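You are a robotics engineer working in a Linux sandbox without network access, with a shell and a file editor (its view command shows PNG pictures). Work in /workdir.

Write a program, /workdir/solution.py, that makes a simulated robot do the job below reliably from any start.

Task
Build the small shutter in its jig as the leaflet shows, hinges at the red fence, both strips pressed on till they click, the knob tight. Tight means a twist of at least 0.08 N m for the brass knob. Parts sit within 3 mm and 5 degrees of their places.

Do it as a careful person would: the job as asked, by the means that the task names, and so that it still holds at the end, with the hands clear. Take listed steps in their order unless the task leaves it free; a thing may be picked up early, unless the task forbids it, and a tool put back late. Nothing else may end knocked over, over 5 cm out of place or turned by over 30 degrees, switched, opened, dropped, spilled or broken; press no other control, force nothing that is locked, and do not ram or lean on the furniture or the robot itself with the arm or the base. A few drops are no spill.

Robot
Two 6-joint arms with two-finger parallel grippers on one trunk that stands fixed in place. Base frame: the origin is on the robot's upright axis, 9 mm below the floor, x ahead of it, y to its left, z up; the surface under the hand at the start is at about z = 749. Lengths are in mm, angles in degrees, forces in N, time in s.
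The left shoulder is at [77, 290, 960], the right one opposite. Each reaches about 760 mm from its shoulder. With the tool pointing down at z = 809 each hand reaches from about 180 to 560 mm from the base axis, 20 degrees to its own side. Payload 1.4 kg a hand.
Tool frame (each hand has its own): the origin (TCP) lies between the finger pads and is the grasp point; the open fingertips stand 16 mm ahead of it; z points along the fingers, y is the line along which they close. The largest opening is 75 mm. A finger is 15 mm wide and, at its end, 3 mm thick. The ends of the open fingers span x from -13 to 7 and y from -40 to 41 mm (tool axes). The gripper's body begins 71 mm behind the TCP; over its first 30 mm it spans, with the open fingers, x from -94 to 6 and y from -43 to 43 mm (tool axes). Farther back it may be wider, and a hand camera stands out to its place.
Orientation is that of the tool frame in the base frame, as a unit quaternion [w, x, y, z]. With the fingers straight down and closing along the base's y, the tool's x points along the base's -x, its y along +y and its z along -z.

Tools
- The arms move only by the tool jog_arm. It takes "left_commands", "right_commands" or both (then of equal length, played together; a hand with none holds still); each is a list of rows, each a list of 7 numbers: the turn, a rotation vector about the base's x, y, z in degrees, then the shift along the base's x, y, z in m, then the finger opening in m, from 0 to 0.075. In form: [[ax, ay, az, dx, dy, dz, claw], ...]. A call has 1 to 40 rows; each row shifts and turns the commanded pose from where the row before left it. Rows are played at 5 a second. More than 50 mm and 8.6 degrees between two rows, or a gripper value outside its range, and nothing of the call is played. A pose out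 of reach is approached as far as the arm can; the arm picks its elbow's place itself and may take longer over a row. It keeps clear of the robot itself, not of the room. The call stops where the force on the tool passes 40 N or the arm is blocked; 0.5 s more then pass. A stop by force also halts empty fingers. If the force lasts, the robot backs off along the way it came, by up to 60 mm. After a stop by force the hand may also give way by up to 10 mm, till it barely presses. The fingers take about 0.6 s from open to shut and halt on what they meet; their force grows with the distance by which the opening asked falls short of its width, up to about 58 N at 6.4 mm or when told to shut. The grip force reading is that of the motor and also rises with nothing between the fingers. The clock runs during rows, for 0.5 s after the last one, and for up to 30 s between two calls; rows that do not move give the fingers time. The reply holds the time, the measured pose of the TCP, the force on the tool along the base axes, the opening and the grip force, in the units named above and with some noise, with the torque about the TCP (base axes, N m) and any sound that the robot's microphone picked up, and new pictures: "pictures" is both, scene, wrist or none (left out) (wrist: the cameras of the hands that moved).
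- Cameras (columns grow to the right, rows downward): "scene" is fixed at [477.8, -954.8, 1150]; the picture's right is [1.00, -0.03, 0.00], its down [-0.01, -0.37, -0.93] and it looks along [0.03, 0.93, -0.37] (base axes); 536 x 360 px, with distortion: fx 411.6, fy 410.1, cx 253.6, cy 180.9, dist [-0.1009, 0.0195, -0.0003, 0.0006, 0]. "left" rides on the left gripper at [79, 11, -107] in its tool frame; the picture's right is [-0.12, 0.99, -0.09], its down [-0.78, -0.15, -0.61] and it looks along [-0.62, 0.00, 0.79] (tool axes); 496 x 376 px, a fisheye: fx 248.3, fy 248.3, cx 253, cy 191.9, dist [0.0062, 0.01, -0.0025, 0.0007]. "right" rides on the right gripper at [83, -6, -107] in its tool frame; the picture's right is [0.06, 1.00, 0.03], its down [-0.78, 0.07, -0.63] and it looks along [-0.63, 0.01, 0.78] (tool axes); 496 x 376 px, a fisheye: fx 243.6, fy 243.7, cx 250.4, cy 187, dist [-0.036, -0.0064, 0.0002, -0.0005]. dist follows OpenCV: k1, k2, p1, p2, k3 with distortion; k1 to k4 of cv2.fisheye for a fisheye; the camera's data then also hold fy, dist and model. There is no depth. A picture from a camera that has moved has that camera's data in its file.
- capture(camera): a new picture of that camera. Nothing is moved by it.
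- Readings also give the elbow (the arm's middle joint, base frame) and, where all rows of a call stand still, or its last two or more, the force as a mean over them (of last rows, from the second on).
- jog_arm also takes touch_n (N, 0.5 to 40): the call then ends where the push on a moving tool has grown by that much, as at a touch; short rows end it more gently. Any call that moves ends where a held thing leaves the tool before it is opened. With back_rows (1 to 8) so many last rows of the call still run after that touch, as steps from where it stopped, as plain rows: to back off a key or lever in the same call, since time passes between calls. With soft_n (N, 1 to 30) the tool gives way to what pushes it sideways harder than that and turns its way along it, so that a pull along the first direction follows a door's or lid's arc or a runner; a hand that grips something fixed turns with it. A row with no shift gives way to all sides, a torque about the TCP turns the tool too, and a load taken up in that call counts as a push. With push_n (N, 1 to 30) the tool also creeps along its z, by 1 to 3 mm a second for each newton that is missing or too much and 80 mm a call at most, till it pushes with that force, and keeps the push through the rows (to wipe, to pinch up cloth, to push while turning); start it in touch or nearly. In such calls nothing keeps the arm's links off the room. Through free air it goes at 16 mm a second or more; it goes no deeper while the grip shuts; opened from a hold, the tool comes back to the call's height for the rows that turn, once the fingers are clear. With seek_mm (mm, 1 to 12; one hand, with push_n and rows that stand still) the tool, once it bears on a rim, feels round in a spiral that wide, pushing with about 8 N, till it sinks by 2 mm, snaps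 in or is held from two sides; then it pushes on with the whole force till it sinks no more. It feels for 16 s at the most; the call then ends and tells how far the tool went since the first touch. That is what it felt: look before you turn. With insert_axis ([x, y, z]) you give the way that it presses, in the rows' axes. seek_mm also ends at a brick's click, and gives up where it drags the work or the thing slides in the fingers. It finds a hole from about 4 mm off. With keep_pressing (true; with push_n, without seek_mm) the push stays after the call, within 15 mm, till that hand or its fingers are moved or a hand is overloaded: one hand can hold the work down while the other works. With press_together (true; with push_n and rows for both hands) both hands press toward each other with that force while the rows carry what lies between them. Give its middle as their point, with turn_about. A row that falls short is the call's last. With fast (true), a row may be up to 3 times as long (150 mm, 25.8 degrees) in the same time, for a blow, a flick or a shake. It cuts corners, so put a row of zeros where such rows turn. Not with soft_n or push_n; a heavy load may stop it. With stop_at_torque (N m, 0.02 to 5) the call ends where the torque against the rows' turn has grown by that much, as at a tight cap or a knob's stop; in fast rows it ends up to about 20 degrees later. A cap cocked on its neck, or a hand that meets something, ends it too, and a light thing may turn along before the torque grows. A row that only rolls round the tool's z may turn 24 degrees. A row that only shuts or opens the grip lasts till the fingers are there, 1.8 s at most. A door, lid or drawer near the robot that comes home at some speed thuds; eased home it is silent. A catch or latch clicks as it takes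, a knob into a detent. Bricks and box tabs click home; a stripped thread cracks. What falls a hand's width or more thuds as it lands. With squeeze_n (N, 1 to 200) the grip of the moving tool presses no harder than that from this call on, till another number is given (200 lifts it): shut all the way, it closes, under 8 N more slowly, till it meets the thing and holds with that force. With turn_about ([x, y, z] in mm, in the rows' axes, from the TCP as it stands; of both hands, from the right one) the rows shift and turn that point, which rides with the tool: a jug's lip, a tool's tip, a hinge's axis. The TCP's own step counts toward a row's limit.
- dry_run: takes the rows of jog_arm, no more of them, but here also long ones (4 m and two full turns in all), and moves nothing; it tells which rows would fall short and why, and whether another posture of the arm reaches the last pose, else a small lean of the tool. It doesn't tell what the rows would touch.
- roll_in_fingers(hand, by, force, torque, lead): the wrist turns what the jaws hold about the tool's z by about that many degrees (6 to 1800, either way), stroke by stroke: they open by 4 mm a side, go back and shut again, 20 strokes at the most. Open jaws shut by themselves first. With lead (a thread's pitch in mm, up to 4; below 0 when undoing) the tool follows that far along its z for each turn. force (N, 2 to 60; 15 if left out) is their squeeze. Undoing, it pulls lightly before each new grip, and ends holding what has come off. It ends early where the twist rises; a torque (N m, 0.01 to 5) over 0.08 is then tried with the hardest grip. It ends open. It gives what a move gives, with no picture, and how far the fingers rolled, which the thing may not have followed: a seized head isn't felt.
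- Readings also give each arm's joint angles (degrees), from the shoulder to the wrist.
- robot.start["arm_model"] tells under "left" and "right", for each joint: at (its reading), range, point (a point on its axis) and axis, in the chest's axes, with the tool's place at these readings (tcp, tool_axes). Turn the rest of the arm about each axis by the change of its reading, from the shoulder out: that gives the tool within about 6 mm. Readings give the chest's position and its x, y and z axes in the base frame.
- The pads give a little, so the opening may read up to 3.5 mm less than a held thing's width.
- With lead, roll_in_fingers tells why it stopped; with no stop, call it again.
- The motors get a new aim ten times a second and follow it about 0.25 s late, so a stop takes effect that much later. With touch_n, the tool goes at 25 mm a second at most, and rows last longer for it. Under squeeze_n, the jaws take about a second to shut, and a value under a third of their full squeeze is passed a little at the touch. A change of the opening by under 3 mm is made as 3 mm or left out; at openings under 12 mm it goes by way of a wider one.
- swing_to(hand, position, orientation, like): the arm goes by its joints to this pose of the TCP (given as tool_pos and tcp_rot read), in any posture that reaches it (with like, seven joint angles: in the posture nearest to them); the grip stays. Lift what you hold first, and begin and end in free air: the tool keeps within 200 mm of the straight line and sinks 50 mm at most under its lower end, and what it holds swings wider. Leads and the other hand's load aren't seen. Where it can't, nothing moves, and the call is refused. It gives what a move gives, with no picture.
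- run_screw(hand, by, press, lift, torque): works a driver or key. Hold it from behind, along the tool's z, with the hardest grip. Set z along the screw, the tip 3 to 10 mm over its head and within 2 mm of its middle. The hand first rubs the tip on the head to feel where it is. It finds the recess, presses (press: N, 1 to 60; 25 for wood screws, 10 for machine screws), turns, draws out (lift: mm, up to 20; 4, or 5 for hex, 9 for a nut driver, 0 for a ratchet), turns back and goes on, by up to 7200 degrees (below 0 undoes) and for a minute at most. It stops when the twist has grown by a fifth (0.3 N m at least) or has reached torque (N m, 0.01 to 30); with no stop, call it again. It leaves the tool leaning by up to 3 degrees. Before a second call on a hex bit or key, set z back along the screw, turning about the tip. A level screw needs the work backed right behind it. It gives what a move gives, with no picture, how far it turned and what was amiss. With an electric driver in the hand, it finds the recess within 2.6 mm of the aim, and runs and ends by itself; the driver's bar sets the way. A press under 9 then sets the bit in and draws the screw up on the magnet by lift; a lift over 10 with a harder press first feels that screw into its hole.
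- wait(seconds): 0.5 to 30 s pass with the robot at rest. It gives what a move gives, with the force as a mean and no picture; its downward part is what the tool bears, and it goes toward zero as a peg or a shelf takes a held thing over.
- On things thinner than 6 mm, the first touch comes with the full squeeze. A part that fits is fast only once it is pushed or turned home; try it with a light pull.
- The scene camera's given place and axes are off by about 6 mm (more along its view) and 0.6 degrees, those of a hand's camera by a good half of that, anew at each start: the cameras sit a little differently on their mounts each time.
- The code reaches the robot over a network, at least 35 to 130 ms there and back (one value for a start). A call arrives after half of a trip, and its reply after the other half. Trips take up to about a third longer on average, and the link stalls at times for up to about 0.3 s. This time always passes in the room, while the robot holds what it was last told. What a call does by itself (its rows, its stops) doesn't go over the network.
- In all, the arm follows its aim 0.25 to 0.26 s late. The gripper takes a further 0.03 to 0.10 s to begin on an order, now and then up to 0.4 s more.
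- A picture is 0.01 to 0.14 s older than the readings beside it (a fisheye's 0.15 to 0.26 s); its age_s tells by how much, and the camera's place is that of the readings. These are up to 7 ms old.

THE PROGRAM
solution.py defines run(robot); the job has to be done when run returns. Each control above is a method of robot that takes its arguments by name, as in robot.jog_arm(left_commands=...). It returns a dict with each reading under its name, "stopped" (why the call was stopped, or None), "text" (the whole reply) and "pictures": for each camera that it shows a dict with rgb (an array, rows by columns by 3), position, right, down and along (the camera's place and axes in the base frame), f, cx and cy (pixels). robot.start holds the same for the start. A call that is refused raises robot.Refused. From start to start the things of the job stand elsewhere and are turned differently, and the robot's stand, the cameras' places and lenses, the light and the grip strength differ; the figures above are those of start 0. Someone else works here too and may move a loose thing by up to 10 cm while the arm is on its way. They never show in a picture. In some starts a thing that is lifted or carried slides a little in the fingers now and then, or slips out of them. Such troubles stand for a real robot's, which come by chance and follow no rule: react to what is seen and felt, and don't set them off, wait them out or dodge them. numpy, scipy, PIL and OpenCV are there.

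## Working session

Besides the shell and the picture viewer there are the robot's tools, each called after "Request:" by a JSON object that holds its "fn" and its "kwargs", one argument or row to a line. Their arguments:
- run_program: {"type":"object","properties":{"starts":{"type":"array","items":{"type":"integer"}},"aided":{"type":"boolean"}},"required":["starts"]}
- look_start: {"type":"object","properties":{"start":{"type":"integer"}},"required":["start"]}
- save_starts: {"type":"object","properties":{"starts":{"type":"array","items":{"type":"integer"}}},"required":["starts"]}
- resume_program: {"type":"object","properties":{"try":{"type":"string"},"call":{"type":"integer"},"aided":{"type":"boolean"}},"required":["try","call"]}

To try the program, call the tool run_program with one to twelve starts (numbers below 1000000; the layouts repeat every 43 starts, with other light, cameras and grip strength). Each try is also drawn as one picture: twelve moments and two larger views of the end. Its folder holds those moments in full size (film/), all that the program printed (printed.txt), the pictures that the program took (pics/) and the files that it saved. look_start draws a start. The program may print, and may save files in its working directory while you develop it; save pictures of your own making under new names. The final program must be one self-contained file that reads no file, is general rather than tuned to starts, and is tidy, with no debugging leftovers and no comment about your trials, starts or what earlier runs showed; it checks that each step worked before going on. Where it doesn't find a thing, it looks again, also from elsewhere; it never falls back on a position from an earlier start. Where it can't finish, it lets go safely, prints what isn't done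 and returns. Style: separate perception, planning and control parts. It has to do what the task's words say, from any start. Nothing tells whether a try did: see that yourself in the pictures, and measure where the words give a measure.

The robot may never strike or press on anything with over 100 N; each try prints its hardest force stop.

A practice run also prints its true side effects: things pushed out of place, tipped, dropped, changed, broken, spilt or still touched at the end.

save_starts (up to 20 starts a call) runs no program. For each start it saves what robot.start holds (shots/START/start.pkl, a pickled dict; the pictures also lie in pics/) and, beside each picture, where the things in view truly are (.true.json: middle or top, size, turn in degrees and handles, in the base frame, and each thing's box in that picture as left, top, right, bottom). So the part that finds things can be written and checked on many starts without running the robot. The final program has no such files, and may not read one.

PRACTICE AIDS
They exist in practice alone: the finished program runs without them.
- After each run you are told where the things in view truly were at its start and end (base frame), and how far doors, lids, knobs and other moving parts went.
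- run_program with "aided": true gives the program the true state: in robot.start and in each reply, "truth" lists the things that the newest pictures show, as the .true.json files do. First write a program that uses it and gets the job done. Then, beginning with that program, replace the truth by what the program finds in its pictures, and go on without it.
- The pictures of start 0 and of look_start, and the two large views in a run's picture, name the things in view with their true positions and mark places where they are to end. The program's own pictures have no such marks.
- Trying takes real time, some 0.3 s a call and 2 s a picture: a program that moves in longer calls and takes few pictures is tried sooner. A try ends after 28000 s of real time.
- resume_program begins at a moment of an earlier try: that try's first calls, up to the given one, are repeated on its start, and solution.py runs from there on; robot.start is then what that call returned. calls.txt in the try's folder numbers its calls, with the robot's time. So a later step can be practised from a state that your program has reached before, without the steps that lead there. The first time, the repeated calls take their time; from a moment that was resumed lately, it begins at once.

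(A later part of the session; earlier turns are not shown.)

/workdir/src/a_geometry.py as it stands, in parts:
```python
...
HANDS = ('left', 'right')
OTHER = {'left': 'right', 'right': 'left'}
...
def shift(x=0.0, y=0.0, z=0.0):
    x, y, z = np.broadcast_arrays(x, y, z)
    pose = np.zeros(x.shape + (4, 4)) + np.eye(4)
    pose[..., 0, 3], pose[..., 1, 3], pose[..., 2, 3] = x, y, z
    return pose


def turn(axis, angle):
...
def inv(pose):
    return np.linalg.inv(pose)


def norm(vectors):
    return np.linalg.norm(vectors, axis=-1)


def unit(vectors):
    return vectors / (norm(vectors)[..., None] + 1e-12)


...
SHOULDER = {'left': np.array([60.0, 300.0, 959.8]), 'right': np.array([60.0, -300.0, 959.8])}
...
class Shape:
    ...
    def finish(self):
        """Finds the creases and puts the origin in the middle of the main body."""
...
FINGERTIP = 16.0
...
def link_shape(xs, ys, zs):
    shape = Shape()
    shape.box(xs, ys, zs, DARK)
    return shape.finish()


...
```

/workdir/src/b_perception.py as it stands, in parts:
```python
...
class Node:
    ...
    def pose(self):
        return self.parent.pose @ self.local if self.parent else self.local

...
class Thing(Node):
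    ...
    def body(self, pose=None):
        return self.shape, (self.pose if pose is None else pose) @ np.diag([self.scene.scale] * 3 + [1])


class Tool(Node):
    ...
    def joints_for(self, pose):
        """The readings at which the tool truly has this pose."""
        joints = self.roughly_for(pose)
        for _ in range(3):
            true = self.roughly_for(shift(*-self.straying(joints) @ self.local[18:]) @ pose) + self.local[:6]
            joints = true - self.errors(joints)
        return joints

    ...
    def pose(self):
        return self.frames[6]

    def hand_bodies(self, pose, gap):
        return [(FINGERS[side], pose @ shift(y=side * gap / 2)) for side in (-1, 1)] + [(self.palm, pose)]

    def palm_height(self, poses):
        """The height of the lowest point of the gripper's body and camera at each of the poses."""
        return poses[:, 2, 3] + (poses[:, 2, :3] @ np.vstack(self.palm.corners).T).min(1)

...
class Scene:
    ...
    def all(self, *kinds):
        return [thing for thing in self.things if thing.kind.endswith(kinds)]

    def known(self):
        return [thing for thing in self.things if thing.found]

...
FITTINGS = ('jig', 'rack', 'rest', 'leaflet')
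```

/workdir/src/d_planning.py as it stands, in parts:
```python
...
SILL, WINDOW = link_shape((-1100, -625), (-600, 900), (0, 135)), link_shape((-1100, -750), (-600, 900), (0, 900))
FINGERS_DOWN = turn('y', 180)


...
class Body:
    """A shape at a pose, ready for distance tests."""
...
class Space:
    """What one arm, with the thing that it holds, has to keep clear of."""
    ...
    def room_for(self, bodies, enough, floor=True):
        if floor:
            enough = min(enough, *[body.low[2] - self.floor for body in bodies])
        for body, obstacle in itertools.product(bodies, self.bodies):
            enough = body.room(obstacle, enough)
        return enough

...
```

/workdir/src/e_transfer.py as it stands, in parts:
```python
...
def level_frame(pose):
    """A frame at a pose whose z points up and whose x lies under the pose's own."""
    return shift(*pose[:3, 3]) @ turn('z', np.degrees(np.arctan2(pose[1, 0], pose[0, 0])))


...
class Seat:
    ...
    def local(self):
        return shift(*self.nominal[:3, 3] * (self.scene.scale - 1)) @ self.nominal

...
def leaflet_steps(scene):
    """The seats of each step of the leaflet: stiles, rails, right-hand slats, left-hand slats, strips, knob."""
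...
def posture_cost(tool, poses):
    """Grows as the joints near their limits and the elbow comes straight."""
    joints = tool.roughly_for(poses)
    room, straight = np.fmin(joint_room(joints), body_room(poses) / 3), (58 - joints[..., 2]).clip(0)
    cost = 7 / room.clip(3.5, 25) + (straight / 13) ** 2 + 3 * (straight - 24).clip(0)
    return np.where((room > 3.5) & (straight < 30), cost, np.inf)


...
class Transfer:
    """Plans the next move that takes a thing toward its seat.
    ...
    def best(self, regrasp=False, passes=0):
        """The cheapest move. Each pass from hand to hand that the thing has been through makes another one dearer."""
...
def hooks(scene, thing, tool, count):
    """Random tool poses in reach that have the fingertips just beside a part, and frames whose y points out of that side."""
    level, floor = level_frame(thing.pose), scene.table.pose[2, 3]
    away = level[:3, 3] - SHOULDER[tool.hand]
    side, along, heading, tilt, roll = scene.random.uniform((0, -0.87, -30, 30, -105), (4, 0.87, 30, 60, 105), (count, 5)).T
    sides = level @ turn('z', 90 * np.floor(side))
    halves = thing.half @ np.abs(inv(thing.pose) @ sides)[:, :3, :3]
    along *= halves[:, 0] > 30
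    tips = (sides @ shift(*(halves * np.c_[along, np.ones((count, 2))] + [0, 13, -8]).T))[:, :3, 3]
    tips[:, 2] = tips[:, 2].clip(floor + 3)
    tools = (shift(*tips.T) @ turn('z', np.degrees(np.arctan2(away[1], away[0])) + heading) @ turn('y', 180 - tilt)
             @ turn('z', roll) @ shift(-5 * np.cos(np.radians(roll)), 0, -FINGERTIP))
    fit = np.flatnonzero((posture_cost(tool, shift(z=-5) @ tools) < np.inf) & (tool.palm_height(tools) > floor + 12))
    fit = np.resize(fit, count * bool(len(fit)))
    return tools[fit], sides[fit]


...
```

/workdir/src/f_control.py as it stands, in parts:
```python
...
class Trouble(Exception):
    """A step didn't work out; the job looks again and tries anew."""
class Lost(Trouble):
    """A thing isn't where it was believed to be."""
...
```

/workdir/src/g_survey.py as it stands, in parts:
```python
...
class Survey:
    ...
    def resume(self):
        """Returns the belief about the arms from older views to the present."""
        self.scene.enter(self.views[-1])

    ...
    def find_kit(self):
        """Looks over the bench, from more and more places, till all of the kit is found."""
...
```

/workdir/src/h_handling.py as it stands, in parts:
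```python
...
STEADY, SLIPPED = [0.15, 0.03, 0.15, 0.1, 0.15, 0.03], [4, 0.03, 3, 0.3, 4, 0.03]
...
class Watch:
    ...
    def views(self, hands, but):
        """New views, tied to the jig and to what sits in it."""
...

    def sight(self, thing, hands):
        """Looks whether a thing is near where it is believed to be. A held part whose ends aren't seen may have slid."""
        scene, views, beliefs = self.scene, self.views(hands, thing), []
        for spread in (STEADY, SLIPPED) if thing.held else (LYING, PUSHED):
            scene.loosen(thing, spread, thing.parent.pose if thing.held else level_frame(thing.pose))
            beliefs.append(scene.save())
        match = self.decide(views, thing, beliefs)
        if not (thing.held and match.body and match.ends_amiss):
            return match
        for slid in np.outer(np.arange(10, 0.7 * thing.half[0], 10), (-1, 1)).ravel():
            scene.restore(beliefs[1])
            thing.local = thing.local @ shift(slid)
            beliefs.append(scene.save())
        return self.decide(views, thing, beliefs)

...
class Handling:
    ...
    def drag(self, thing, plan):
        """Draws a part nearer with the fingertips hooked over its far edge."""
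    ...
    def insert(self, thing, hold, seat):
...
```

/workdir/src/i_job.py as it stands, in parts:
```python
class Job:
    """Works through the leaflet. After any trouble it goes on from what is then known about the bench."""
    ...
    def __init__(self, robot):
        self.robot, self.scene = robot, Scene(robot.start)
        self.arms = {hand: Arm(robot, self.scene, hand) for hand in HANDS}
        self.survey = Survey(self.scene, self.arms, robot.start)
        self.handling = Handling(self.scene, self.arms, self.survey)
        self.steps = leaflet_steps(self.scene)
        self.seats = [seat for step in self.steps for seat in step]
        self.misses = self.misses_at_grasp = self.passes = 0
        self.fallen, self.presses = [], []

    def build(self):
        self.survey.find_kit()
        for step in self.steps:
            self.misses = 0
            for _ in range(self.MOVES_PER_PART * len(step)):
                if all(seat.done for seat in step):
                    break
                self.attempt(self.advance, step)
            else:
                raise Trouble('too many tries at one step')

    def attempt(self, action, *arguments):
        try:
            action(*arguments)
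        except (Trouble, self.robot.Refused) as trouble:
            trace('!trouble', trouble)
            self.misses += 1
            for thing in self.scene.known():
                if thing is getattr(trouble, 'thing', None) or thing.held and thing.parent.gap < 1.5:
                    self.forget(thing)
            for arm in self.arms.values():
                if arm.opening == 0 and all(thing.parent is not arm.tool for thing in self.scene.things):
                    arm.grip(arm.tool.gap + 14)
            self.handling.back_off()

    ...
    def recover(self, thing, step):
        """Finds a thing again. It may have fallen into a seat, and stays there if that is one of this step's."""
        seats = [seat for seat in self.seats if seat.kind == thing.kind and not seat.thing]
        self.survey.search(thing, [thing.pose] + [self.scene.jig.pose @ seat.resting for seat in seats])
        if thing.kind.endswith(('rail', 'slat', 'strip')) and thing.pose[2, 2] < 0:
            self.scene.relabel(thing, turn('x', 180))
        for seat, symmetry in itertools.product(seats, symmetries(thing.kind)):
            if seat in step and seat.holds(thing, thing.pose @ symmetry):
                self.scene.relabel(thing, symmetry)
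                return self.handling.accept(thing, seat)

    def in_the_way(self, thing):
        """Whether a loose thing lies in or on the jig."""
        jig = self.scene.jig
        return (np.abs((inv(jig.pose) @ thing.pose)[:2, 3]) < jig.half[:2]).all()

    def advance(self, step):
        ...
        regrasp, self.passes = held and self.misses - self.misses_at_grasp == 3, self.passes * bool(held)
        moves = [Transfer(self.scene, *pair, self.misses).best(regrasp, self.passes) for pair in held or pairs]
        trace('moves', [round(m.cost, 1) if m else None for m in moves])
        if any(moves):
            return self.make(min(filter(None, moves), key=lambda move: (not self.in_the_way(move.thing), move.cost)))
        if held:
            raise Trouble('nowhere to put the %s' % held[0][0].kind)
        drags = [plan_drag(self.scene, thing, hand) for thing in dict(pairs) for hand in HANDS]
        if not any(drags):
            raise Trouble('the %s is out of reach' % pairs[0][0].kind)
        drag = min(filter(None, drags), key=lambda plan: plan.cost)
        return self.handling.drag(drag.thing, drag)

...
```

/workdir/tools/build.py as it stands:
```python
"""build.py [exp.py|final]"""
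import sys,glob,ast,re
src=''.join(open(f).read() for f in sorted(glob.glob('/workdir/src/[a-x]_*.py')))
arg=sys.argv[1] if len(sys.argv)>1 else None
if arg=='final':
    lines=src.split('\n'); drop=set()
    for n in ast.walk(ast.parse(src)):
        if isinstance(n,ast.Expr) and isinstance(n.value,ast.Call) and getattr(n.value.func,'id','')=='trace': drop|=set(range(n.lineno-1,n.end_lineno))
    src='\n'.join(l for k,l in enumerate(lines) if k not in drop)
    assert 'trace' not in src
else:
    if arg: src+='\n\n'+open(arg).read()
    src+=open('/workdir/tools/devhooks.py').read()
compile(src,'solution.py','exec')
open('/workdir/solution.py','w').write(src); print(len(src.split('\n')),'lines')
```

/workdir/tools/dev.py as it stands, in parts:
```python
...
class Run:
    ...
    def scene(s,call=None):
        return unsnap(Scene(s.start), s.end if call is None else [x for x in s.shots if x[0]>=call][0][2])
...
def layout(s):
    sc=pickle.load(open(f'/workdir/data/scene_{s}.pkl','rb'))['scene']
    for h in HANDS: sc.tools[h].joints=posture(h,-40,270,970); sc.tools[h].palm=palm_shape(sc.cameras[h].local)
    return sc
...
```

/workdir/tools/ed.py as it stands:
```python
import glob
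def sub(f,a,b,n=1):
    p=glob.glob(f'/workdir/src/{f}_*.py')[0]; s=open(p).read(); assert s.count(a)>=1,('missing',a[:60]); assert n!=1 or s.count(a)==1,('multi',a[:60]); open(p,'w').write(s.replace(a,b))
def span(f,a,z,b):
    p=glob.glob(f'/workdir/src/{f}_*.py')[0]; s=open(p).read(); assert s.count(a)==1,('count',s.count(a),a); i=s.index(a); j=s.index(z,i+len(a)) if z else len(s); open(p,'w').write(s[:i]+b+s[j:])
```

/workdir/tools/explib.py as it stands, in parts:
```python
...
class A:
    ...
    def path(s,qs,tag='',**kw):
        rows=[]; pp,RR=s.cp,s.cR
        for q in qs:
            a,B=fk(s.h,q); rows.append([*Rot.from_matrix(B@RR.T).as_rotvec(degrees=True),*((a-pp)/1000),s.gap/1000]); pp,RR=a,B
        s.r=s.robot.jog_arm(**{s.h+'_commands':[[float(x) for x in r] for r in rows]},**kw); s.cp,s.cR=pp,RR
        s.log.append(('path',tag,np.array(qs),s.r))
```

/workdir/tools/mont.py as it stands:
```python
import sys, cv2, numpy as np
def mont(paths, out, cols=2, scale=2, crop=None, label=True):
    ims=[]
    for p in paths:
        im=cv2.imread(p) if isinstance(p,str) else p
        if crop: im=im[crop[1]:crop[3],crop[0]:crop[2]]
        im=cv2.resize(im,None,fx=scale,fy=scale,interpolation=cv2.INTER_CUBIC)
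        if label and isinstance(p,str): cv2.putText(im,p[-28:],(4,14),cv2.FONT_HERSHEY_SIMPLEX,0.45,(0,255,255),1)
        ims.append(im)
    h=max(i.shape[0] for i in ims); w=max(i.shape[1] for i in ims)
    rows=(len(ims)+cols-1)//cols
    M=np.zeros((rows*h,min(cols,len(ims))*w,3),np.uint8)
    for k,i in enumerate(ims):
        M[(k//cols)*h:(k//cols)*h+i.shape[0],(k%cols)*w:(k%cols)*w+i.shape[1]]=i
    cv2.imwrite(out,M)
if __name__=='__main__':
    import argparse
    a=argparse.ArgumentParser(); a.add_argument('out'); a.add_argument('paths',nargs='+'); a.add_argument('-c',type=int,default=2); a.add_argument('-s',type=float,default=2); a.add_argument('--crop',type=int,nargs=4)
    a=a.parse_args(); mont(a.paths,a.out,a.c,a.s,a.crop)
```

```bash
cd /workdir && cat exp/sab.py; sed -n 72,130p tools/devhooks.py; cat tools/plan.py; grep -n "def stray" -A62 src/c_finder.py; grep -n "^class Match" -A36 src/b_perception.py; grep -n "FITTINGS =" src/*.py
```

```text
# dev experiment: lets go of parts early in a carry, to practise the recovery
_S = SimpleNamespace(armed=None, rng=None, left=None)
_take0, _travel0 = Handling.take, Arm.travel
def _take(self, thing, hold):
    _take0(self, thing, hold)
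    if _S.rng is None:
        _S.rng = np.random.default_rng(int(abs(thing.pose[0, 3]) * 1000)); _S.left = dict(stile=[1, .3], rail=[1, .3], slat=[2, .3], strip=[1, .5], knob=[1, .9])
    k = _S.left[thing.kind.split()[-1]]
    if k[0] and _S.rng.random() < k[1]:
        k[0] -= 1; _S.armed = hold.hand, thing.kind
def _travel(self, route, opening=None):
    if not (_S.armed and _S.armed[0] == self.hand and route):
        return _travel0(self, route, opening)
    stops = [self.aim, *route]
    P = [j for pair in zip(stops, stops[1:]) for j in between(self.hand, *pair, 32, 7)][:_S.rng.integers(1, 9)]
    rows = [r for r, _ in self.rows(P + P[-1:] * 4)]
    rows = [r[:6] + [min(OPEN, self.tool.gap + 20) / 1000 if k >= len(rows) - 5 else 0] for k, r in enumerate(rows)]
    self.take(self.robot.jog_arm(**{self.hand + '_commands': rows})); self.aim = self.tool.joints
    self.grip(0); self.grip(0)
    trace('!DROP', _S.armed[1], self.tool.pose[:3, 3].round()); _S.armed = None
    raise Trouble('dropped')
Handling.take, Arm.travel = _take, _travel
        for t in sc.tools.values(): P=np.insert(np.insert(P,[t.block.stop-3]*3,0,0),[t.block.stop-3]*3,0,1)
    return P

def revived_job(robot, name, call):
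    j = Job.__new__(Job); j.robot = robot; j.scene, j.arms, j.survey = revive(robot, name, call); sc = j.scene
    j.handling = Handling(sc, j.arms, j.survey); j.steps = leaflet_steps(sc); j.seats = sum(j.steps, []); j.misses = j.misses_at_grasp = j.passes = 0; j.fallen, j.presses = [], []
    for s in j.seats:
        for t in sc.all(s.kind):
            if t.parent is sc.jig and s.holds(t, t.pose): s.thing = t
    return j
def carry_on(job):
    job.survey.find_kit = lambda: None
    try: job.build()
    except Trouble as t: print('Giving up', t)
    job.finish()
"""plan.py layouts: runs the job's planning on stored beliefs with ideal handling"""
exec(open('/workdir/tools/dev.py').read())
class H:
    def __init__(s,sc): s.sc=sc; s.watch=SimpleNamespace(); s.log=[]
    def take(s,t,h):
        tool=s.sc.tools[h.hand]; L=[] if t.held else plan_lift(t,t.pose[:3,:3]@h.way*h.rise); tool.joints=tool.joints_for(h.tool(h.pose,h.rise)); t.parent,t.local=tool,inv(h.grasp)
        if len(L)>1:
            J=np.array([tool.joints_for(l@h.tool(h.pose)) for l in L]); sp=Space(s.sc,h.hand); s.log.append('[OUT j%s r%s]'%(joint_room(J).round(),[round(sp.room(j,h.width,floor=False)) for j in J if np.isfinite(j).all()])); tool.joints=J[-1]
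    def park(s):
        for h in HANDS:
            if not any(t.parent is s.sc.tools[h] for t in s.sc.things): s.sc.tools[h].joints=posture(h,-40,270,970)
    def pass_on(s,t,g,k):
        s.take(t,k); s.park(); s.log.append('>' if g.way@k.way>.5 else 'x>')
        if os.environ.get('V'): print('pass',[(h.hand,apply(h.grasp,[0,0,16]).round(),h.grasp[:3,2].round(2),h.grasp[0,0].round(1),s.sc.tools[h.hand].joints_for(h.tool(h.pose)).round()) for h in (g,k)])
    def set_down(s,t,h): t.parent,t.local=s.sc.table,inv(s.sc.table.pose)@h.pose; s.park(); s.log.append('_')
    def insert(s,t,h,seat):
        s.log.append('FLIP'*bool((inv(seat.pose)@h.pose)[2,2]<0)+' '); t.parent,t.local=s.sc.jig,seat.resting; seat.thing=t; s.park()
    def drag(s,t,p): t.local=t.local@p.outcome; s.log.append('DRAG%s%.0f '%(p.hand[0],norm(p.pull)))
    def press(s,seat,f): seat.fast=bool(plan_press(s.sc,seat,15)); s.log.append('NOPRESS'*(not seat.fast))
    def tighten(s,seat): seat.fast=True; s.log.append('stroke%d'%len(plan_stroke(s.sc,seat,46)[1]))
def simulate(sc):
    j=Job.__new__(Job); j.scene=sc; j.handling=h=H(sc); j.steps=leaflet_steps(sc); j.seats=sum(j.steps,[]); j.misses=j.misses_at_grasp=j.passes=0; j.fallen=[]; j.presses=[]; make=j.make
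    def mk(m):
        if not m.thing.held: h.log.append('%s%.0f'%(m.thing.kind[:2],m.cost))
        make(m)
    j.make=mk
    for step in j.steps[:int(os.environ.get('STEPS',99))]:
        for k in range(6*len(step)):
            if all(s.done for s in step): break
            try: j.advance(step)
            except Trouble as e: h.log.append('!'); j.misses+=1
        else: h.log.append(' FAILED'); break
    return ''.join(h.log)
if __name__=='__main__':
  for s in sys.argv[1:]:
    s,*seed=s.split(':')
    if os.path.exists(f'/workdir/data/scene_{s}.pkl'):
        t0=time.time(); sc=layout(int(s))
        if seed: sc.random=np.random.default_rng(int(seed[0]))
        print(s,*seed,simulate(sc),'%.0fs'%(time.time()-t0),flush=True)
348:    def stray(self, views, thing, middle, reach, likely=()):
349-        """Finds a long part at one of the likely poses, or else on any face, also on top of other things."""
350-        scene, length, spots = self.scene, 2 * thing.half[0], []
351-        guesses = [(thing, scene.table, inv(scene.table.pose) @ pose, [3, 1, 1, 2, 0.3, 0.5]) for pose in likely]
352-        if self.settle_on(views, guesses, least=0.8, count=5):
353-            return
354-        for height, (kind, pattern) in itertools.product((14, 34), ((Plan, bar_pattern), (EdgePlan, frame_pattern))):
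355-            plan = kind(scene, views, middle, reach, height)
356-            free = self.unexplained(plan.points, parts=kind is Plan)
357-            for width in np.unique(np.round(thing.half[1:] / 2.5) * 5):
358-                for _, spot in plan.spots(pattern(length, width), 2, (length / 3, 12), where=free):
359-                    offsets = [np.abs(inv(other) @ spot)[[0, 1, 1], [3, 3, 0]] for other in spots]
360-                    spots += [spot] * all((offset > (9, 5, 0.06)).any() for offset in offsets)
361-        turns = (0, 180)[:1 + ('stile' in thing.kind)]
362-        for spot, heading, half_roll, roll in itertools.product(spots, turns, turns, range(0, 180, 30)):
363-            guesses.append(self.resting(thing, spot @ turn('z', heading), half_roll + roll))
364-        self.settle_on(views, guesses, least=0.68, count=5)
365-
366-    def recognise(self, views, thing):
367-        """Tells a long part's kind and heading by its top: a stud or hole in the middle, and slots along one side."""
368-        x, y = np.meshgrid(np.arange(-56, 57), [-11, 11, -3, -1.5, 0, 1.5, 3])
369-        points, marks = apply(thing.pose, np.dstack([x, y, 0 * y + thing.half[2]])), []
370-        slots = np.hanning(x.shape[1]) * np.exp(2j * np.pi * x[0] / np.diff(SLOT_MOUTHS)[0]) / 28
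371-        for view in self.best_views(views, thing, 8):
372-            camera = self.scene.enter(view)
373-            eye, pixels = (inv(thing.pose) @ camera)[:3, 3], self.scene.lenses[view.hand].project(apply(inv(camera), points))
374-            if eye[2] > 0.5 * norm(eye) and resample(view.clear, pixels, cv2.INTER_NEAREST).all():
375-                tones = resample(view.tones, pixels)[..., :2]
376-                odd = norm((tones[2:] - np.median(tones[2:, np.abs(x[0]) < 25], (0, 1))) * [1, 2])
377-                marks.append([np.mean(odd[:, np.abs(x[0]) <= 5] ** 2) ** 0.5, *np.abs(tones[:2, :, 0] @ slots)])
378-        if not marks:
379-            return 'not seen well enough', 0
380-        middle, *sides = np.median(marks[:4], 0)
381-        trace('marks', thing.kind, middle, *sides, len(marks))
382-        if max(sides) < 0.06:
383-            return 'three-hole strip' if middle > 0.045 else 'two-hole strip', 0
384-        return 'studded stile' if middle > 0.04 else 'hinged stile', 180 * ((middle > 0.04) != (sides[1] > sides[0]))
385-
386-    def parts(self, views, things, kind_of_plan, pattern, least):
387-        """Finds stiles and strips that lie as they were laid out, and then the rails, which look like pieces of them."""
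388-        scene = self.scene
389-        plan = kind_of_plan(scene, views, apply(scene.jig.pose, [0, 80, 0]), 750, 20)
390-
391-        def missing(kinds):
392-            return {thing.kind: thing for thing in things if thing.kind.endswith(kinds) and not thing.found}
393-
394-        def settle(spot, kinds, angles=(0, 180)):
395-            guesses = [(thing, scene.table, self.lying(thing, spot @ turn('z', angle), REST_TOP * ('strip' in kind)),
396-                        ROUGHLY_LEVEL) for kind, thing in missing(kinds).items() for angle in angles[:1 + ('stile' in kind)]]
397-            return guesses and self.settle_on(views, guesses, least)
398-
399-        for kinds, length in ((('stile', 'strip'), 310), (('rail',), 194)):
400-            free = self.unexplained(plan.points)
401-            for _, spot in plan.spots(pattern(length * scene.scale, 32), 7, (length / 2, 24), where=free):
402-                before, thing = scene.save(), settle(spot, kinds)
403-                if thing and 'rail' not in kinds:
404-                    (kind, angle), spot = self.recognise(views, thing), shift(z=-thing.local[2, 3]) @ thing.local
405-                    if angle or kind != thing.kind:
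406-                        scene.restore(before)
407-                        settle(spot, kind, [angle])
408-            if missing(kinds):
409-                return
410-
213:class Match:
214-    """How many edge samples along a thing's body and at its ends were in view, and how many of them were seen."""
215-
216-    def __init__(self, counts=(0, 0, 0, 0)):
217-        self.counts = np.array(counts, float)
218-        self.body, self.body_seen, self.ends, self.ends_seen = counts
219-        self.total, self.seen = self.body + self.ends, self.body_seen + self.ends_seen
220-        self.share = self.seen / max(self.total, 1)
221-        self.score = self.seen - 0.45 * self.total
222-        self.ends_amiss = self.ends_seen < 0.25 * self.ends - 1.5
223-
224-    def __add__(self, other):
225-        return Match(self.counts + other.counts)
226-
227-
228-class Scene:
229-    """All that is believed about the bench and the arms, with one covariance; its first number is the kit's size."""
230-
231-    def __init__(self, start):
232-        self.scale, self.doubt, self.nodes = 1.0, np.array([[0.025 ** 2]]), []
233-        self.random, self.clicked = np.random.default_rng(0), False
234-        self.table = Node(self, None, shift(z=740.0), [0, 0, 9, 0, 0, 0])
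235-        self.tools, self.cameras, self.lenses, self.grey = {}, {}, {}, dict.fromkeys(HANDS, 0.0)
236-        for hand in HANDS:
237-            picture = start['pictures'][hand]
238-            joints, given = read_joints(hand, start), shift(*picture['position'])
239-            given[:3, :3] = Rotation.from_matrix(np.c_[picture['right'], picture['down'], picture['along']]).as_matrix()
240-            mount = inv(forward(hand, joints)) @ given
241-            self.tools[hand] = Tool(self, hand, joints, palm_shape(mount))
242-            self.cameras[hand] = Node(self, self.tools[hand], mount, [2.5, 2.5, 3.5, 0.2, 0.2, 0.2])
243-            self.lenses[hand] = Lens(picture)
244-        first_joints = [tool.block.start for tool in self.tools.values()]
245-        self.doubt[np.ix_(first_joints, first_joints)] += SHARED_SWING_ERROR ** 2
246-        self.things = [Thing(self, kind) for kind in list(SHAPES) + ['cross rail'] + ['slat'] * 7]
247-        self.jig = self.all('jig')[0]
248-
249-    def all(self, *kinds):
src/b_perception.py:529:FITTINGS = ('jig', 'rack', 'rest', 'leaflet')
```

```bash
cd /workdir && grep -n "clicked\|upper_arm\|leave_room" src/*.py | cut -c1-150; grep -n "class Drags\|def plan_drag\|def hooks\|def plan_press" src/e_transfer.py; sed -n 500,531p src/e_transfer.py; grep -n "def track" -A32 src/b_perception.py; grep -n "def enter" -A10 src/b_perception.py; grep -n "def loosen" -A10 src/b_perception.py
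```

```text
src/b_perception.py:233:        self.random, self.clicked = np.random.default_rng(0), False
src/b_perception.py:256:        """Notes whether a part has clicked home and not come off again."""
src/b_perception.py:258:            self.clicked = sound != 'pop'
src/d_planning.py:56:def upper_arm(tool, joints):
src/d_planning.py:74:            self.leave_room(self.other.joints)
src/d_planning.py:76:    def leave_room(self, joints):
src/d_planning.py:80:        self.bodies += arm + [upper_arm(self.other, joints)]
src/d_planning.py:92:        upper = upper_arm(self.tool, joints)
src/d_planning.py:167:            space.leave_room(joints)
src/h_handling.py:252:        hold.way, scene.clicked = np.array([0, 0, 1]), False
src/h_handling.py:267:        if not ('strip' in seat.kind and scene.clicked or self.watch.sits(thing, seat, eyes)):
src/h_handling.py:289:            if not self.scene.clicked:
src/h_handling.py:291:                trace('!pressed', seat.name, force, self.scene.clicked)
src/h_handling.py:293:        if not self.scene.clicked:
src/i_job.py:101:        if self.scene.clicked:
src/i_job.py:102:            seat.fast, self.scene.clicked = True, False
440:def hooks(scene, thing, tool, count):
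457:def plan_drag(scene, thing, hand):
504:def plan_press(scene, seat, opening):
                                   outcome=inv(thing.pose) @ dragged(k))
    return None


def plan_press(scene, seat, opening):
    """A hand and its pose against a strip's seat that puts the fingertips on the middle, astride the stud."""
    heading, tilt = (values.ravel() for values in np.meshgrid(np.arange(0, 360, 10), np.arange(-20, 45, 5)))
    touches = shift(z=seat.thing.half[2]) @ turn('z', heading) @ turn('y', 180 - tilt) @ shift(z=-FINGERTIP)
    spaces = [Space(scene, hand, alone=True) for hand in HANDS]
    costs = np.array([sum(posture_cost(space.tool, seat.pose @ shift(z=rise) @ touches) for rise in (-20, 30))
                      + (tilt / 25) ** 2 for space in spaces])
    while cheapest(costs):
        side, number = cheapest(costs)
        space = spaces[side]
        if space.room(space.tool.joints_for(seat.pose @ shift(z=20) @ touches[number]), opening) > 8:
            return space.hand, touches[number]
        costs[side, number] = np.inf
    return None


def plan_stroke(scene, seat, opening):
    """The hand that can turn the knob farthest clockwise in one go, and its poses against the seat on the way."""
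    grasps = Grasps(seat.thing)
    around = shift(z=KNOB_THREAD / 2) @ turn('z', np.arange(0, -720, -7.5)) @ grasps.pose[grasps.tilt == 0][0]
    strokes = []
    for hand in HANDS:
        space, stroke = Space(scene, hand, [seat.thing], alone=True), []
        for grasp, cost in zip(around, posture_cost(space.tool, seat.pose @ around)):
            free = cost < np.inf and space.room(space.tool.joints_for(seat.pose @ grasp), opening, 5) >= 5
            stroke = stroke + [grasp] if free else []
            strokes.append((hand, stroke))
    return max(strokes, key=lambda option: len(option[1]))
484:    def track(self, view, things, short=True):
485-        """Corrects the belief by the outlines of these things in a view, and tells how well each matched."""
486-        camera = self.enter(view)
487-        size = 6 * len(things) + 2
488-        relation, noise = np.zeros((size, len(self.doubt))), np.zeros((size, size))
489-        relation[-2, 0], noise[-1, -1] = 1, 0.25 ** 2
490-        camera_twists = self.cameras[view.hand].twists()
491-        for number, thing in enumerate(things):
492-            block = slice(6 * number, 6 * number + 6)
493-            relation[block] = adjoint(inv(camera)) @ (thing.twists() - camera_twists)
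494-            seen_as = inv(camera) @ thing.pose
495-            blur = (0.1 + norm(seen_as[:3, 3]) / 1500) * MODEL_ROUGHNESS.get(thing.kind, 1)
496-            motion = adjoint(seen_as) * blur * np.r_[1, 1, 1, 40 / thing.half[[1, 0, 0]].clip(12)]
497-            noise[block, block] = motion @ motion.T
498-        edges, seen = self.absorb(view, lambda: self.outline(view, things, short), relation, noise)
499-        matches = {}
500-        for number, thing in enumerate(things):
501-            body, ends = (edges.owner == number) & ~edges.at_end, (edges.owner == number) & edges.at_end
502-            matches[thing] = Match((body.sum(), seen[body].sum(), ends.sum(), seen[ends].sum()))
503-        return matches
504-
505-    def calibrate_mount(self, view):
506-        """Finds where the camera sits on the hand from the outline of the open fingers."""
507-        self.enter(view)
508-        camera, half_gap = self.cameras[view.hand], view.gaps[view.hand] / 2
509-        rows = np.vstack([Shape().line(a, b) for a, b in zip(FINGER_OUTLINE, FINGER_OUTLINE[1:])])
510-        points, tangents = rows[:, :3] + [0, half_gap, 0], rows[:, 3:6]
511-        points, tangents = np.r_[points, points * [1, -1, 1]], np.r_[tangents, tangents * [-1, 1, -1]]
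512-        ones = np.ones(len(points), int)
513-
514-        def draw():
515-            back = inv(camera.local)
516-            pixels, normal, moves = self.edges_at(view.hand, apply(back, points), tangents @ back[:3, :3].T)
334:    def enter(self, view):
335-        """Sets the arms as they were for this view and gives the pose of its camera."""
336-        for hand in HANDS:
337-            self.tools[hand].follow(view.joints[hand], view.gaps[hand])
338-        camera = self.cameras[view.hand].pose
339-        if view.clear is None:
340-            bodies = self.tools[view.hand].bodies()[:3] + self.tools[OTHER[view.hand]].bodies() + [(CHEST, shift())]
341-            view.clear = self.lenses[view.hand].clear_field([(shape, inv(camera) @ pose) for shape, pose in bodies])
342-        return camera
343-
344-    def cast(self, origin, rays):
305:    def loosen(self, thing, spread, frame=None):
306-        """Allows that a thing has moved by about this much, along its own axes or those of the given frame."""
307-        motion = np.diag(spread) if frame is None else adjoint(inv(thing.pose) @ frame) * spread
308-        self.doubt[thing.block, thing.block] += motion @ motion.T
309-
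310-    def attach(self, thing, parent):
311-        """Lets a thing ride with another parent from where it is."""
312-        self.relate(thing, adjoint(inv(thing.pose)) @ (thing.twists() - parent.twists()))
313-        thing.parent, thing.local = parent, inv(parent.pose) @ thing.pose
314-
315-    def relabel(self, thing, symmetry):
```

```bash
cd /workdir && cp -r src src_old2 && cat > /tmp/e.py <<'E'
import sys; sys.path.insert(0,'tools')
from ed import *
sub('e',"def hooks(scene, thing, tool, count):","def hooks(scene, thing, tool, count, least_tilt):")
sub('e',"    side, along, heading, tilt, roll = scene.random.uniform((0, -0.87, -30, 30, -105), (4, 0.87, 30, 60, 105), (count, 5)).T\n",
"    side, along, heading, tilt, roll = scene.random.uniform(\n        (0, -0.87, -30, least_tilt, -105), (4, 0.87, 30, 60, 105), (count, 5)).T\n")
sub('e',"""    along *= halves[:, 0] > 30
    tips = (sides @ shift(*(halves * np.c_[along, np.ones((count, 2))] + [0, 13, -8]).T))[:, :3, 3]
""","""    shares = np.where(halves[:, :1] > 30, np.c_[along, np.ones((count, 2))], [0, 1, 0])
    tips = (sides @ shift(*(halves * shares + [0, 13, -8]).T))[:, :3, 3]
""")
span('e',"def plan_drag(scene, thing, hand):","def plan_press",'''def has_finger_room(space, thing, pose, reach):
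    """Whether a part at a pose has room for a finger on both sides, within this share of the way to its ends."""
    level = level_frame(pose)
    half = thing.half @ np.abs(inv(pose) @ level)[:3, :3]
    sides = [level @ shift(0, side * (half[1] + 7), max(half[2] - 10, 3 - half[2])) for side in (-1, 1)]
    return any(space.room_for([Body(FINGER_ROOM, side @ shift(x)) for side in sides], 1, floor=False) >= 1
               for x in np.linspace(-reach, reach, 5) * half[0])


class Drags:
    """Random ways for a hand to move a lying part with its shut fingertips: a tool pose beside the part, and a pull.

    The part swerves as it is pulled off its middle, and more so if it has to pivot about something in its way.
    """

    def __init__(self, scene, thing, space, count, least_tilt):
        self.thing, self.space, self.part = thing, space, Body(*thing.body())
        self.tools, self.sides = hooks(scene, thing, space.tool, count, least_tilt)
        self.course, pivoting = scene.random.uniform((-35, -1.3), (35, 1.3), (len(self.tools), 2)).T
        self.length, self.tips = np.geomspace(18, 140, len(self.tools)), (self.tools @ shift(z=FINGERTIP))[:, :3, 3]
        self.pulls = -self.length[:, None] * (self.sides @ turn('z', self.course))[:, :3, 1]
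        levers = self.tips - thing.pose[:3, 3]
        self.swerve = np.degrees(np.cross(levers, self.pulls)[:, 2] / (thing.half[0] ** 2 / 2 + norm(levers) ** 2))
        self.swerve *= 1 + pivoting.clip(0)
        self.costs = sum(posture_cost(space.tool, shift(*self.pulls.T * share) @ shift(z=rise) @ self.tools)
                         for share in (0, 1) for rise in (-5, 30))
        self.costs += 30 / (space.tool.palm_height(self.tools) - space.floor) + 8 * pivoting.clip(0) ** 0.3
        self.costs += (norm(levers) / thing.half[0]).clip(0, 1) ** 4 * 4 + (self.course / 30) ** 2 + (self.swerve / 25) ** 2
        self.costs[np.abs(self.course - self.swerve) > 40] = np.inf

    def outcome(self, k=slice(None), share=1.0):
        return (shift(*(self.tips[k] + share * self.pulls[k]).T) @ turn('z', share * self.swerve[k])
                @ shift(*-self.tips[k].T) @ self.thing.pose)

    def room(self, pose):
        return self.space.room_for([Body(*self.thing.body(shift(z=1) @ pose))], 8, floor=False)

    def free(self, k, first_margin, last_margin):
        """Whether the hand and the part have room all along one of the drags."""
        space, tool = self.space, self.space.tool
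        *fingers, palm = [Body(*body) for body in tool.hand_bodies(self.tools[k], 0)]
        return (palm.room(self.part, 8) >= 8
                and all(finger.low[2] > space.floor and finger.room(self.part, 0) > -5 for finger in fingers)
                and all(self.room(self.outcome(k, share)) >= margin
                        and space.room(tool.joints_for(shift(*share * self.pulls[k]) @ self.tools[k]), 0, 6, False) >= 6
                        for share, margin in np.linspace((1, last_margin), (0, first_margin), 7)))

    def cheapest(self, costs, fits):
        for k in filter(fits, np.argsort(costs)[:np.isfinite(costs).sum()]):
            trace('drag', self.space.hand, self.space.tool.joints_for(self.tools[k]), self.course[k], self.length[k], self.swerve[k])
            back = inv(self.thing.pose)
            return SimpleNamespace(thing=self.thing, hand=self.space.hand, touch=back @ self.tools[k], pull=self.pulls[k],
                                   cost=costs[k], outcome=back @ self.outcome(k))
        return None

    def nearer(self):
        """The drag that brings the part nearer to the hand or, failing that, pushes it toward the other hand."""
        hand, pushing = self.space.hand, (self.tools[:, :3, 2] * self.sides[:, :3, 1]).sum(1) < -0.15

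        def remoteness(poses):
            """A part that points at the shoulder can be grasped farther out."""
            out = (poses[..., :3, 3] - np.where(pushing[:, None], SHOULDER[OTHER[hand]], SHOULDER[hand])) * [1, 1, 0]
            return norm(out) - 100 * np.abs((unit(out) * poses[..., :3, 0]).sum(-1))

        left = remoteness(self.outcome())
        costs = self.costs + left.clip(430) / 12 + pushing * (100 + (self.course / 6) ** 2 - self.length / 15)
        costs[left > remoteness(self.thing.pose) - 4] = np.inf
        return (self.cheapest(costs, lambda k: not pushing[k] and self.free(k, -1, 8))
                or self.cheapest(costs, lambda k: self.free(k, -1, 0)))

    def freer(self):
        """The drag that makes room for the fingers beside a part that lies tight against something."""
        poses, margin = self.outcome(), min(self.room(self.thing.pose), 0) - 3
        out = norm((poses[:, :3, 3] - SHOULDER[self.space.hand])[:, :2])
        costs = self.costs + self.length / 30 + ((out - 420) / 60) ** 2
        costs[poses[:, 0, 3] < min(self.thing.pose[0, 3], 290)] = np.inf
        plans = (self.cheapest(costs, lambda k: has_finger_room(self.space, self.thing, self.outcome(k, 0.7), reach)
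                               and self.free(k, margin, margin)) for reach in (0.15, 0.5, 0.75))
        return next(filter(None, plans), None)


def plan_drag(scene, thing, hand):
    """For a part that can't be grasped: the hand's pose against it, a pull, and where that should leave the part."""
    space = Space(scene, hand, [thing], alone=True)
    hemmed_in = not has_finger_room(space, thing, thing.pose, 0.15)
    return hemmed_in and Drags(scene, thing, space, 5000, -10).freer() or Drags(scene, thing, space, 60000, 30).nearer()


''')
sub('d',"FINGERS_DOWN = turn('y', 180)\n","FINGERS_DOWN, FINGER_ROOM = turn('y', 180), link_shape((-12, 12), (-4, 4), (0, 30))\n")
E
python3 /tmp/e.py; grep -n "FINGERS_DOWN" src/*.py; cat > /tmp/t3.py <<'E'
exec(open('tools/dev.py').read())
def trace(*a): print(*a)
sc=layout('1113f'); st=leaflet_steps(sc)[0]
s=sc.all('studded stile')[0]; s.local=s.local@shift(y=-6)
for seat in st:
    t=sc.all(seat.kind)[0]
    for h in HANDS:
        t0=time.time(); d=plan_drag(sc,t,h); print(seat.kind,h,d and (d.cost,d.pull),time.time()-t0,flush=True)
        if d:
            was=t.local; t.local=t.local@d.outcome
            print('   then',[(m and round(m.cost,1)) for m in [Transfer(sc,sc.all(q.kind)[0],q).best() for q in st]]); t.local=was
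E
timeout 570 python3 /tmp/t3.py
```

```text
src/d_planning.py:13:FINGERS_DOWN, FINGER_ROOM = turn('y', 180), link_shape((-12, 12), (-4, 4), (0, 30))
drag left [-63.33  67.48  59.07  10.96   8.05  29.92] 9.030020305914412 31.283619426287196 -1.0463559838530039
hinged stile left (np.float64(32.306671509074064), array([29.77,  9.61, -0.  ])) 8.79781460762024
   then [np.float64(14.1), np.float64(10.9)]
drag right [  10.99   60.09   71.83   16.23   -5.33 -104.01] -21.228418811816994 138.3439081092323 12.136877517562308
hinged stile right (np.float64(15.395920419146242), array([-135.13,   29.63,   -0.  ])) 6.573992967605591
   then [np.float64(9.6), np.float64(5.7)]
studded stile left None 14.28927206993103
drag right [ -3.99  34.31 115.75  31.64  -1.38  10.22] -28.934543031907467 57.2317895980666 6.965257209859225
studded stile right (np.float64(9.768192173360376), array([ 53.59, -20.1 ,  -0.  ])) 10.279764175415039
   then [np.float64(9.9), np.float64(10.3)]
```

```bash
cd /workdir && cat > /tmp/e.py <<'E'
import sys; sys.path.insert(0,'tools')
from ed import *
sub('d',"FINGERS_DOWN, FINGER_ROOM = turn('y', 180), link_shape((-12, 12), (-4, 4), (0, 30))\n","FINGER_ROOM = link_shape((-12, 12), (-4, 4), (0, 30))\n")
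sub('e',"""    shares = np.where(halves[:, :1] > 30, np.c_[along, np.ones((count, 2))], [0, 1, 0])
    tips = (sides @ shift(*(halves * shares + [0, 13, -8]).T))[:, :3, 3]
""","""    at_end = [0, 1, 'stile' not in thing.kind]
    shares = np.where(halves[:, :1] > 30, np.c_[along, np.ones((count, 2))], at_end)
    tips = (sides @ shift(*(halves * shares + [0, 13, -8]).T))[:, :3, 3]
""")
span('h',"    def sight(self, thing, hands):","        for spread in (STEADY",'''    def sight(self, thing, hands):
        return self.check(thing, self.views(hands, thing))

    def check(self, thing, views):
        """Sees whether a thing is near where it is believed to be. A held part whose ends aren't seen may have slid."""
        scene, beliefs = self.scene, []
''')
sub('i',"""        if thing.kind.endswith(('rail', 'slat', 'strip')) and thing.pose[2, 2] < 0:
""","""        self.check_neighbours(thing)
        if thing.kind.endswith(('rail', 'slat', 'strip')) and thing.pose[2, 2] < 0:
""")
sub('i','''    def in_the_way(self, thing):''','''    def check_neighbours(self, thing):
        """Sees whether a thing that has fallen or was moved has pushed the loose things beside it."""
        body = Body(*thing.body())
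        for other in self.scene.known():
            loose = other.parent is self.scene.table and other.kind not in ('jig', 'leaflet')
            if loose and other is not thing and body.room(Body(*other.body()), 25) < 25:
                match = self.handling.watch.check(other, self.survey.views[-7:])
                other.found = other.kind in FITTINGS or match.total < 30 or match.share > 0.4
                trace('!neighbour', other.kind, match.counts.round(), other.found)
        self.survey.resume()

    def in_the_way(self, thing):''')
sub('i',"""        if not any(drags):
            raise Trouble('the %s is out of reach' % pairs[0][0].kind)
""","""        if not any(drags):
            self.moves_left -= self.MOVES_PER_PART // 4
            raise Lost(pairs[self.misses % len(pairs)][0])
""")
span('i',"            self.misses = 0\n            for _ in range","    def attempt","""            self.misses, self.moves_left = 0, self.MOVES_PER_PART * len(step)
            while not all(seat.done for seat in step):
                if self.moves_left <= 0:
                    raise Trouble('too many tries at one step')
                self.moves_left -= 1
                self.attempt(self.advance, step)

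""")
sub('i',"self.misses = self.misses_at_grasp = self.passes = 0","self.moves_left = self.misses = self.misses_at_grasp = self.passes = 0")
E
python3 /tmp/e.py; sed -i 's/j.misses=j.misses_at_grasp/j.moves_left=j.misses=j.misses_at_grasp/' tools/plan.py
grep -n "def rack" -A34 src/c_finder.py; grep -n "def rest(" -A16 src/c_finder.py
```

```text
411:    def rack(self, views):
412-        """The slats look alike, so each likely place of their row is also tried one slat to either side."""
413-        scene, rack, slats = self.scene, self.scene.all('rack')[0], self.scene.all('slat')
414-        plan = Plan(scene, views, apply(scene.jig.pose, [0, 80, 0]), 750, 22)
415-        spots = plan.spots(comb_pattern(scene.scale), 2, (60, 45), where=self.unexplained(plan.points))
416-        before, pitch = scene.save(), RACK_PITCH * scene.scale
417-        results = [(0, before)]
418-        for (_, spot), aside in itertools.product(spots, (0, -pitch, pitch)):
419-            scene.restore(before)
420-            scene.put(rack, scene.table, spot @ shift(y=aside), FIRST_SPREAD['rack'])
421-            for k, slat in enumerate(slats):
422-                scene.put(slat, rack, self.lying(slat, shift(y=(k - 3.5) * pitch), RACK_FLOOR), [0, 0.5, 0.3, 3, 0.1, 0.5])
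423-            chosen = self.best_views(views, rack, 4)
424-            for view in chosen:
425-                scene.track(view, slats, short=False)
426-            matches = [self.fit(chosen, slat, rack, slat.local, [7, 0.5, 0.3, 3, 0.1, 0.3]) for slat in slats]
427-            trace('rack', rack.pose[:2, 3], aside, np.array([match.share for match in matches]))
428-            results.append((sum(match.share - 0.45 for match in matches), scene.save()))
429-        scene.restore(max(results, key=lambda result: result[0])[1])
430-        if rack.found:
431-            self.place_rack(views, rack, slats)
432-
433-    def place_rack(self, views, rack, slats):
434-        """Fits the rack under its slats, which ride with it from then on."""
435-        scene = self.scene
436-        for slat in slats:
437-            scene.attach(slat, scene.table)
438-        before = scene.save()
439-        if self.fit(self.best_views(views, rack, 5), rack, scene.table, rack.local, [3, 4, 0, 0.02, 0.02, 1]).share < 0.5:
440-            scene.restore(before)
441-        for slat in slats:
442-            scene.attach(slat, rack)
443-
444-    def rest(self):
445-        """The rest lies under the two strips."""
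444:    def rest(self):
445-        """The rest lies under the two strips."""
446-        scene, strips = self.scene, self.scene.all('strip')
447-        if all(strip.found for strip in strips):
448-            local = strips[0].local.copy()
449-            local[:3, 3] = (strips[0].local[:3, 3] + strips[1].local[:3, 3]) * [0.5, 0.5, 0]
450-            scene.put(scene.all('rest')[0], scene.table, local, np.zeros(6))
```

```bash
cd /workdir && cat > exp/hem.py <<'E'
# dev experiment: pushes parts tight against their neighbours, to practise the recovery
def _hem(job, thing):
    sc = job.scene; best = None
    for hand in HANDS:
        sp = Space(sc, hand, [thing], alone=True); tools, sides = hooks(sc, thing, sp.tool, 3000, -10)
        if not len(tools): continue
        tips = (tools @ shift(z=FINGERTIP))[:, :3, 3]
        for k in np.argsort(norm(tips - thing.pose[:3, 3]) / 5 + posture_cost(sp.tool, tools))[:40]:
            d = -sides[k][:3, 1]
            hit = [L for L in range(4, 120, 4) if sp.room_for([Body(*thing.body(shift(*d * L) @ shift(z=1) @ thing.pose))], 8, False) < 0]
            if not hit or not all(sp.room(sp.tool.joints_for(shift(*d * L) @ tools[k]), 0, 6, False) >= 6 and posture_cost(sp.tool, shift(*d * L) @ tools[k]) < 5 for L in (0, hit[0] / 2, hit[0] + 15)): continue
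            if not best or hit[0] < best[0]: best = hit[0], SimpleNamespace(thing=thing, hand=hand, touch=inv(thing.pose) @ tools[k], pull=d * (hit[0] + 26), outcome=inv(thing.pose) @ shift(*d * hit[0]) @ thing.pose)
    if best:
        trace('!HEM', thing.kind, best[0]); job.handling.drag(thing, best[1]); job.recover(thing, [])
    return best
def run(robot):
    job = Job(robot); job.survey.find_kit(); job.survey.find_kit = lambda: None
    for kind in ('stile', 'rail'):
        T = job.scene.all(kind); k = int(T[0].pose[0, 3] * 100) % 2
        try: _hem(job, T[k]) or _hem(job, T[1 - k])
        except Trouble as t: trace('!hemfail', t)
    job.steps = job.steps[:2]; job.seats = job.seats[:4] + job.seats[-1:]
    try: job.build()
    except Trouble as t: print('Giving up', t)
    job.finish()
E
python3 tools/build.py exp/hem.py
```

```text
3067 lines
```

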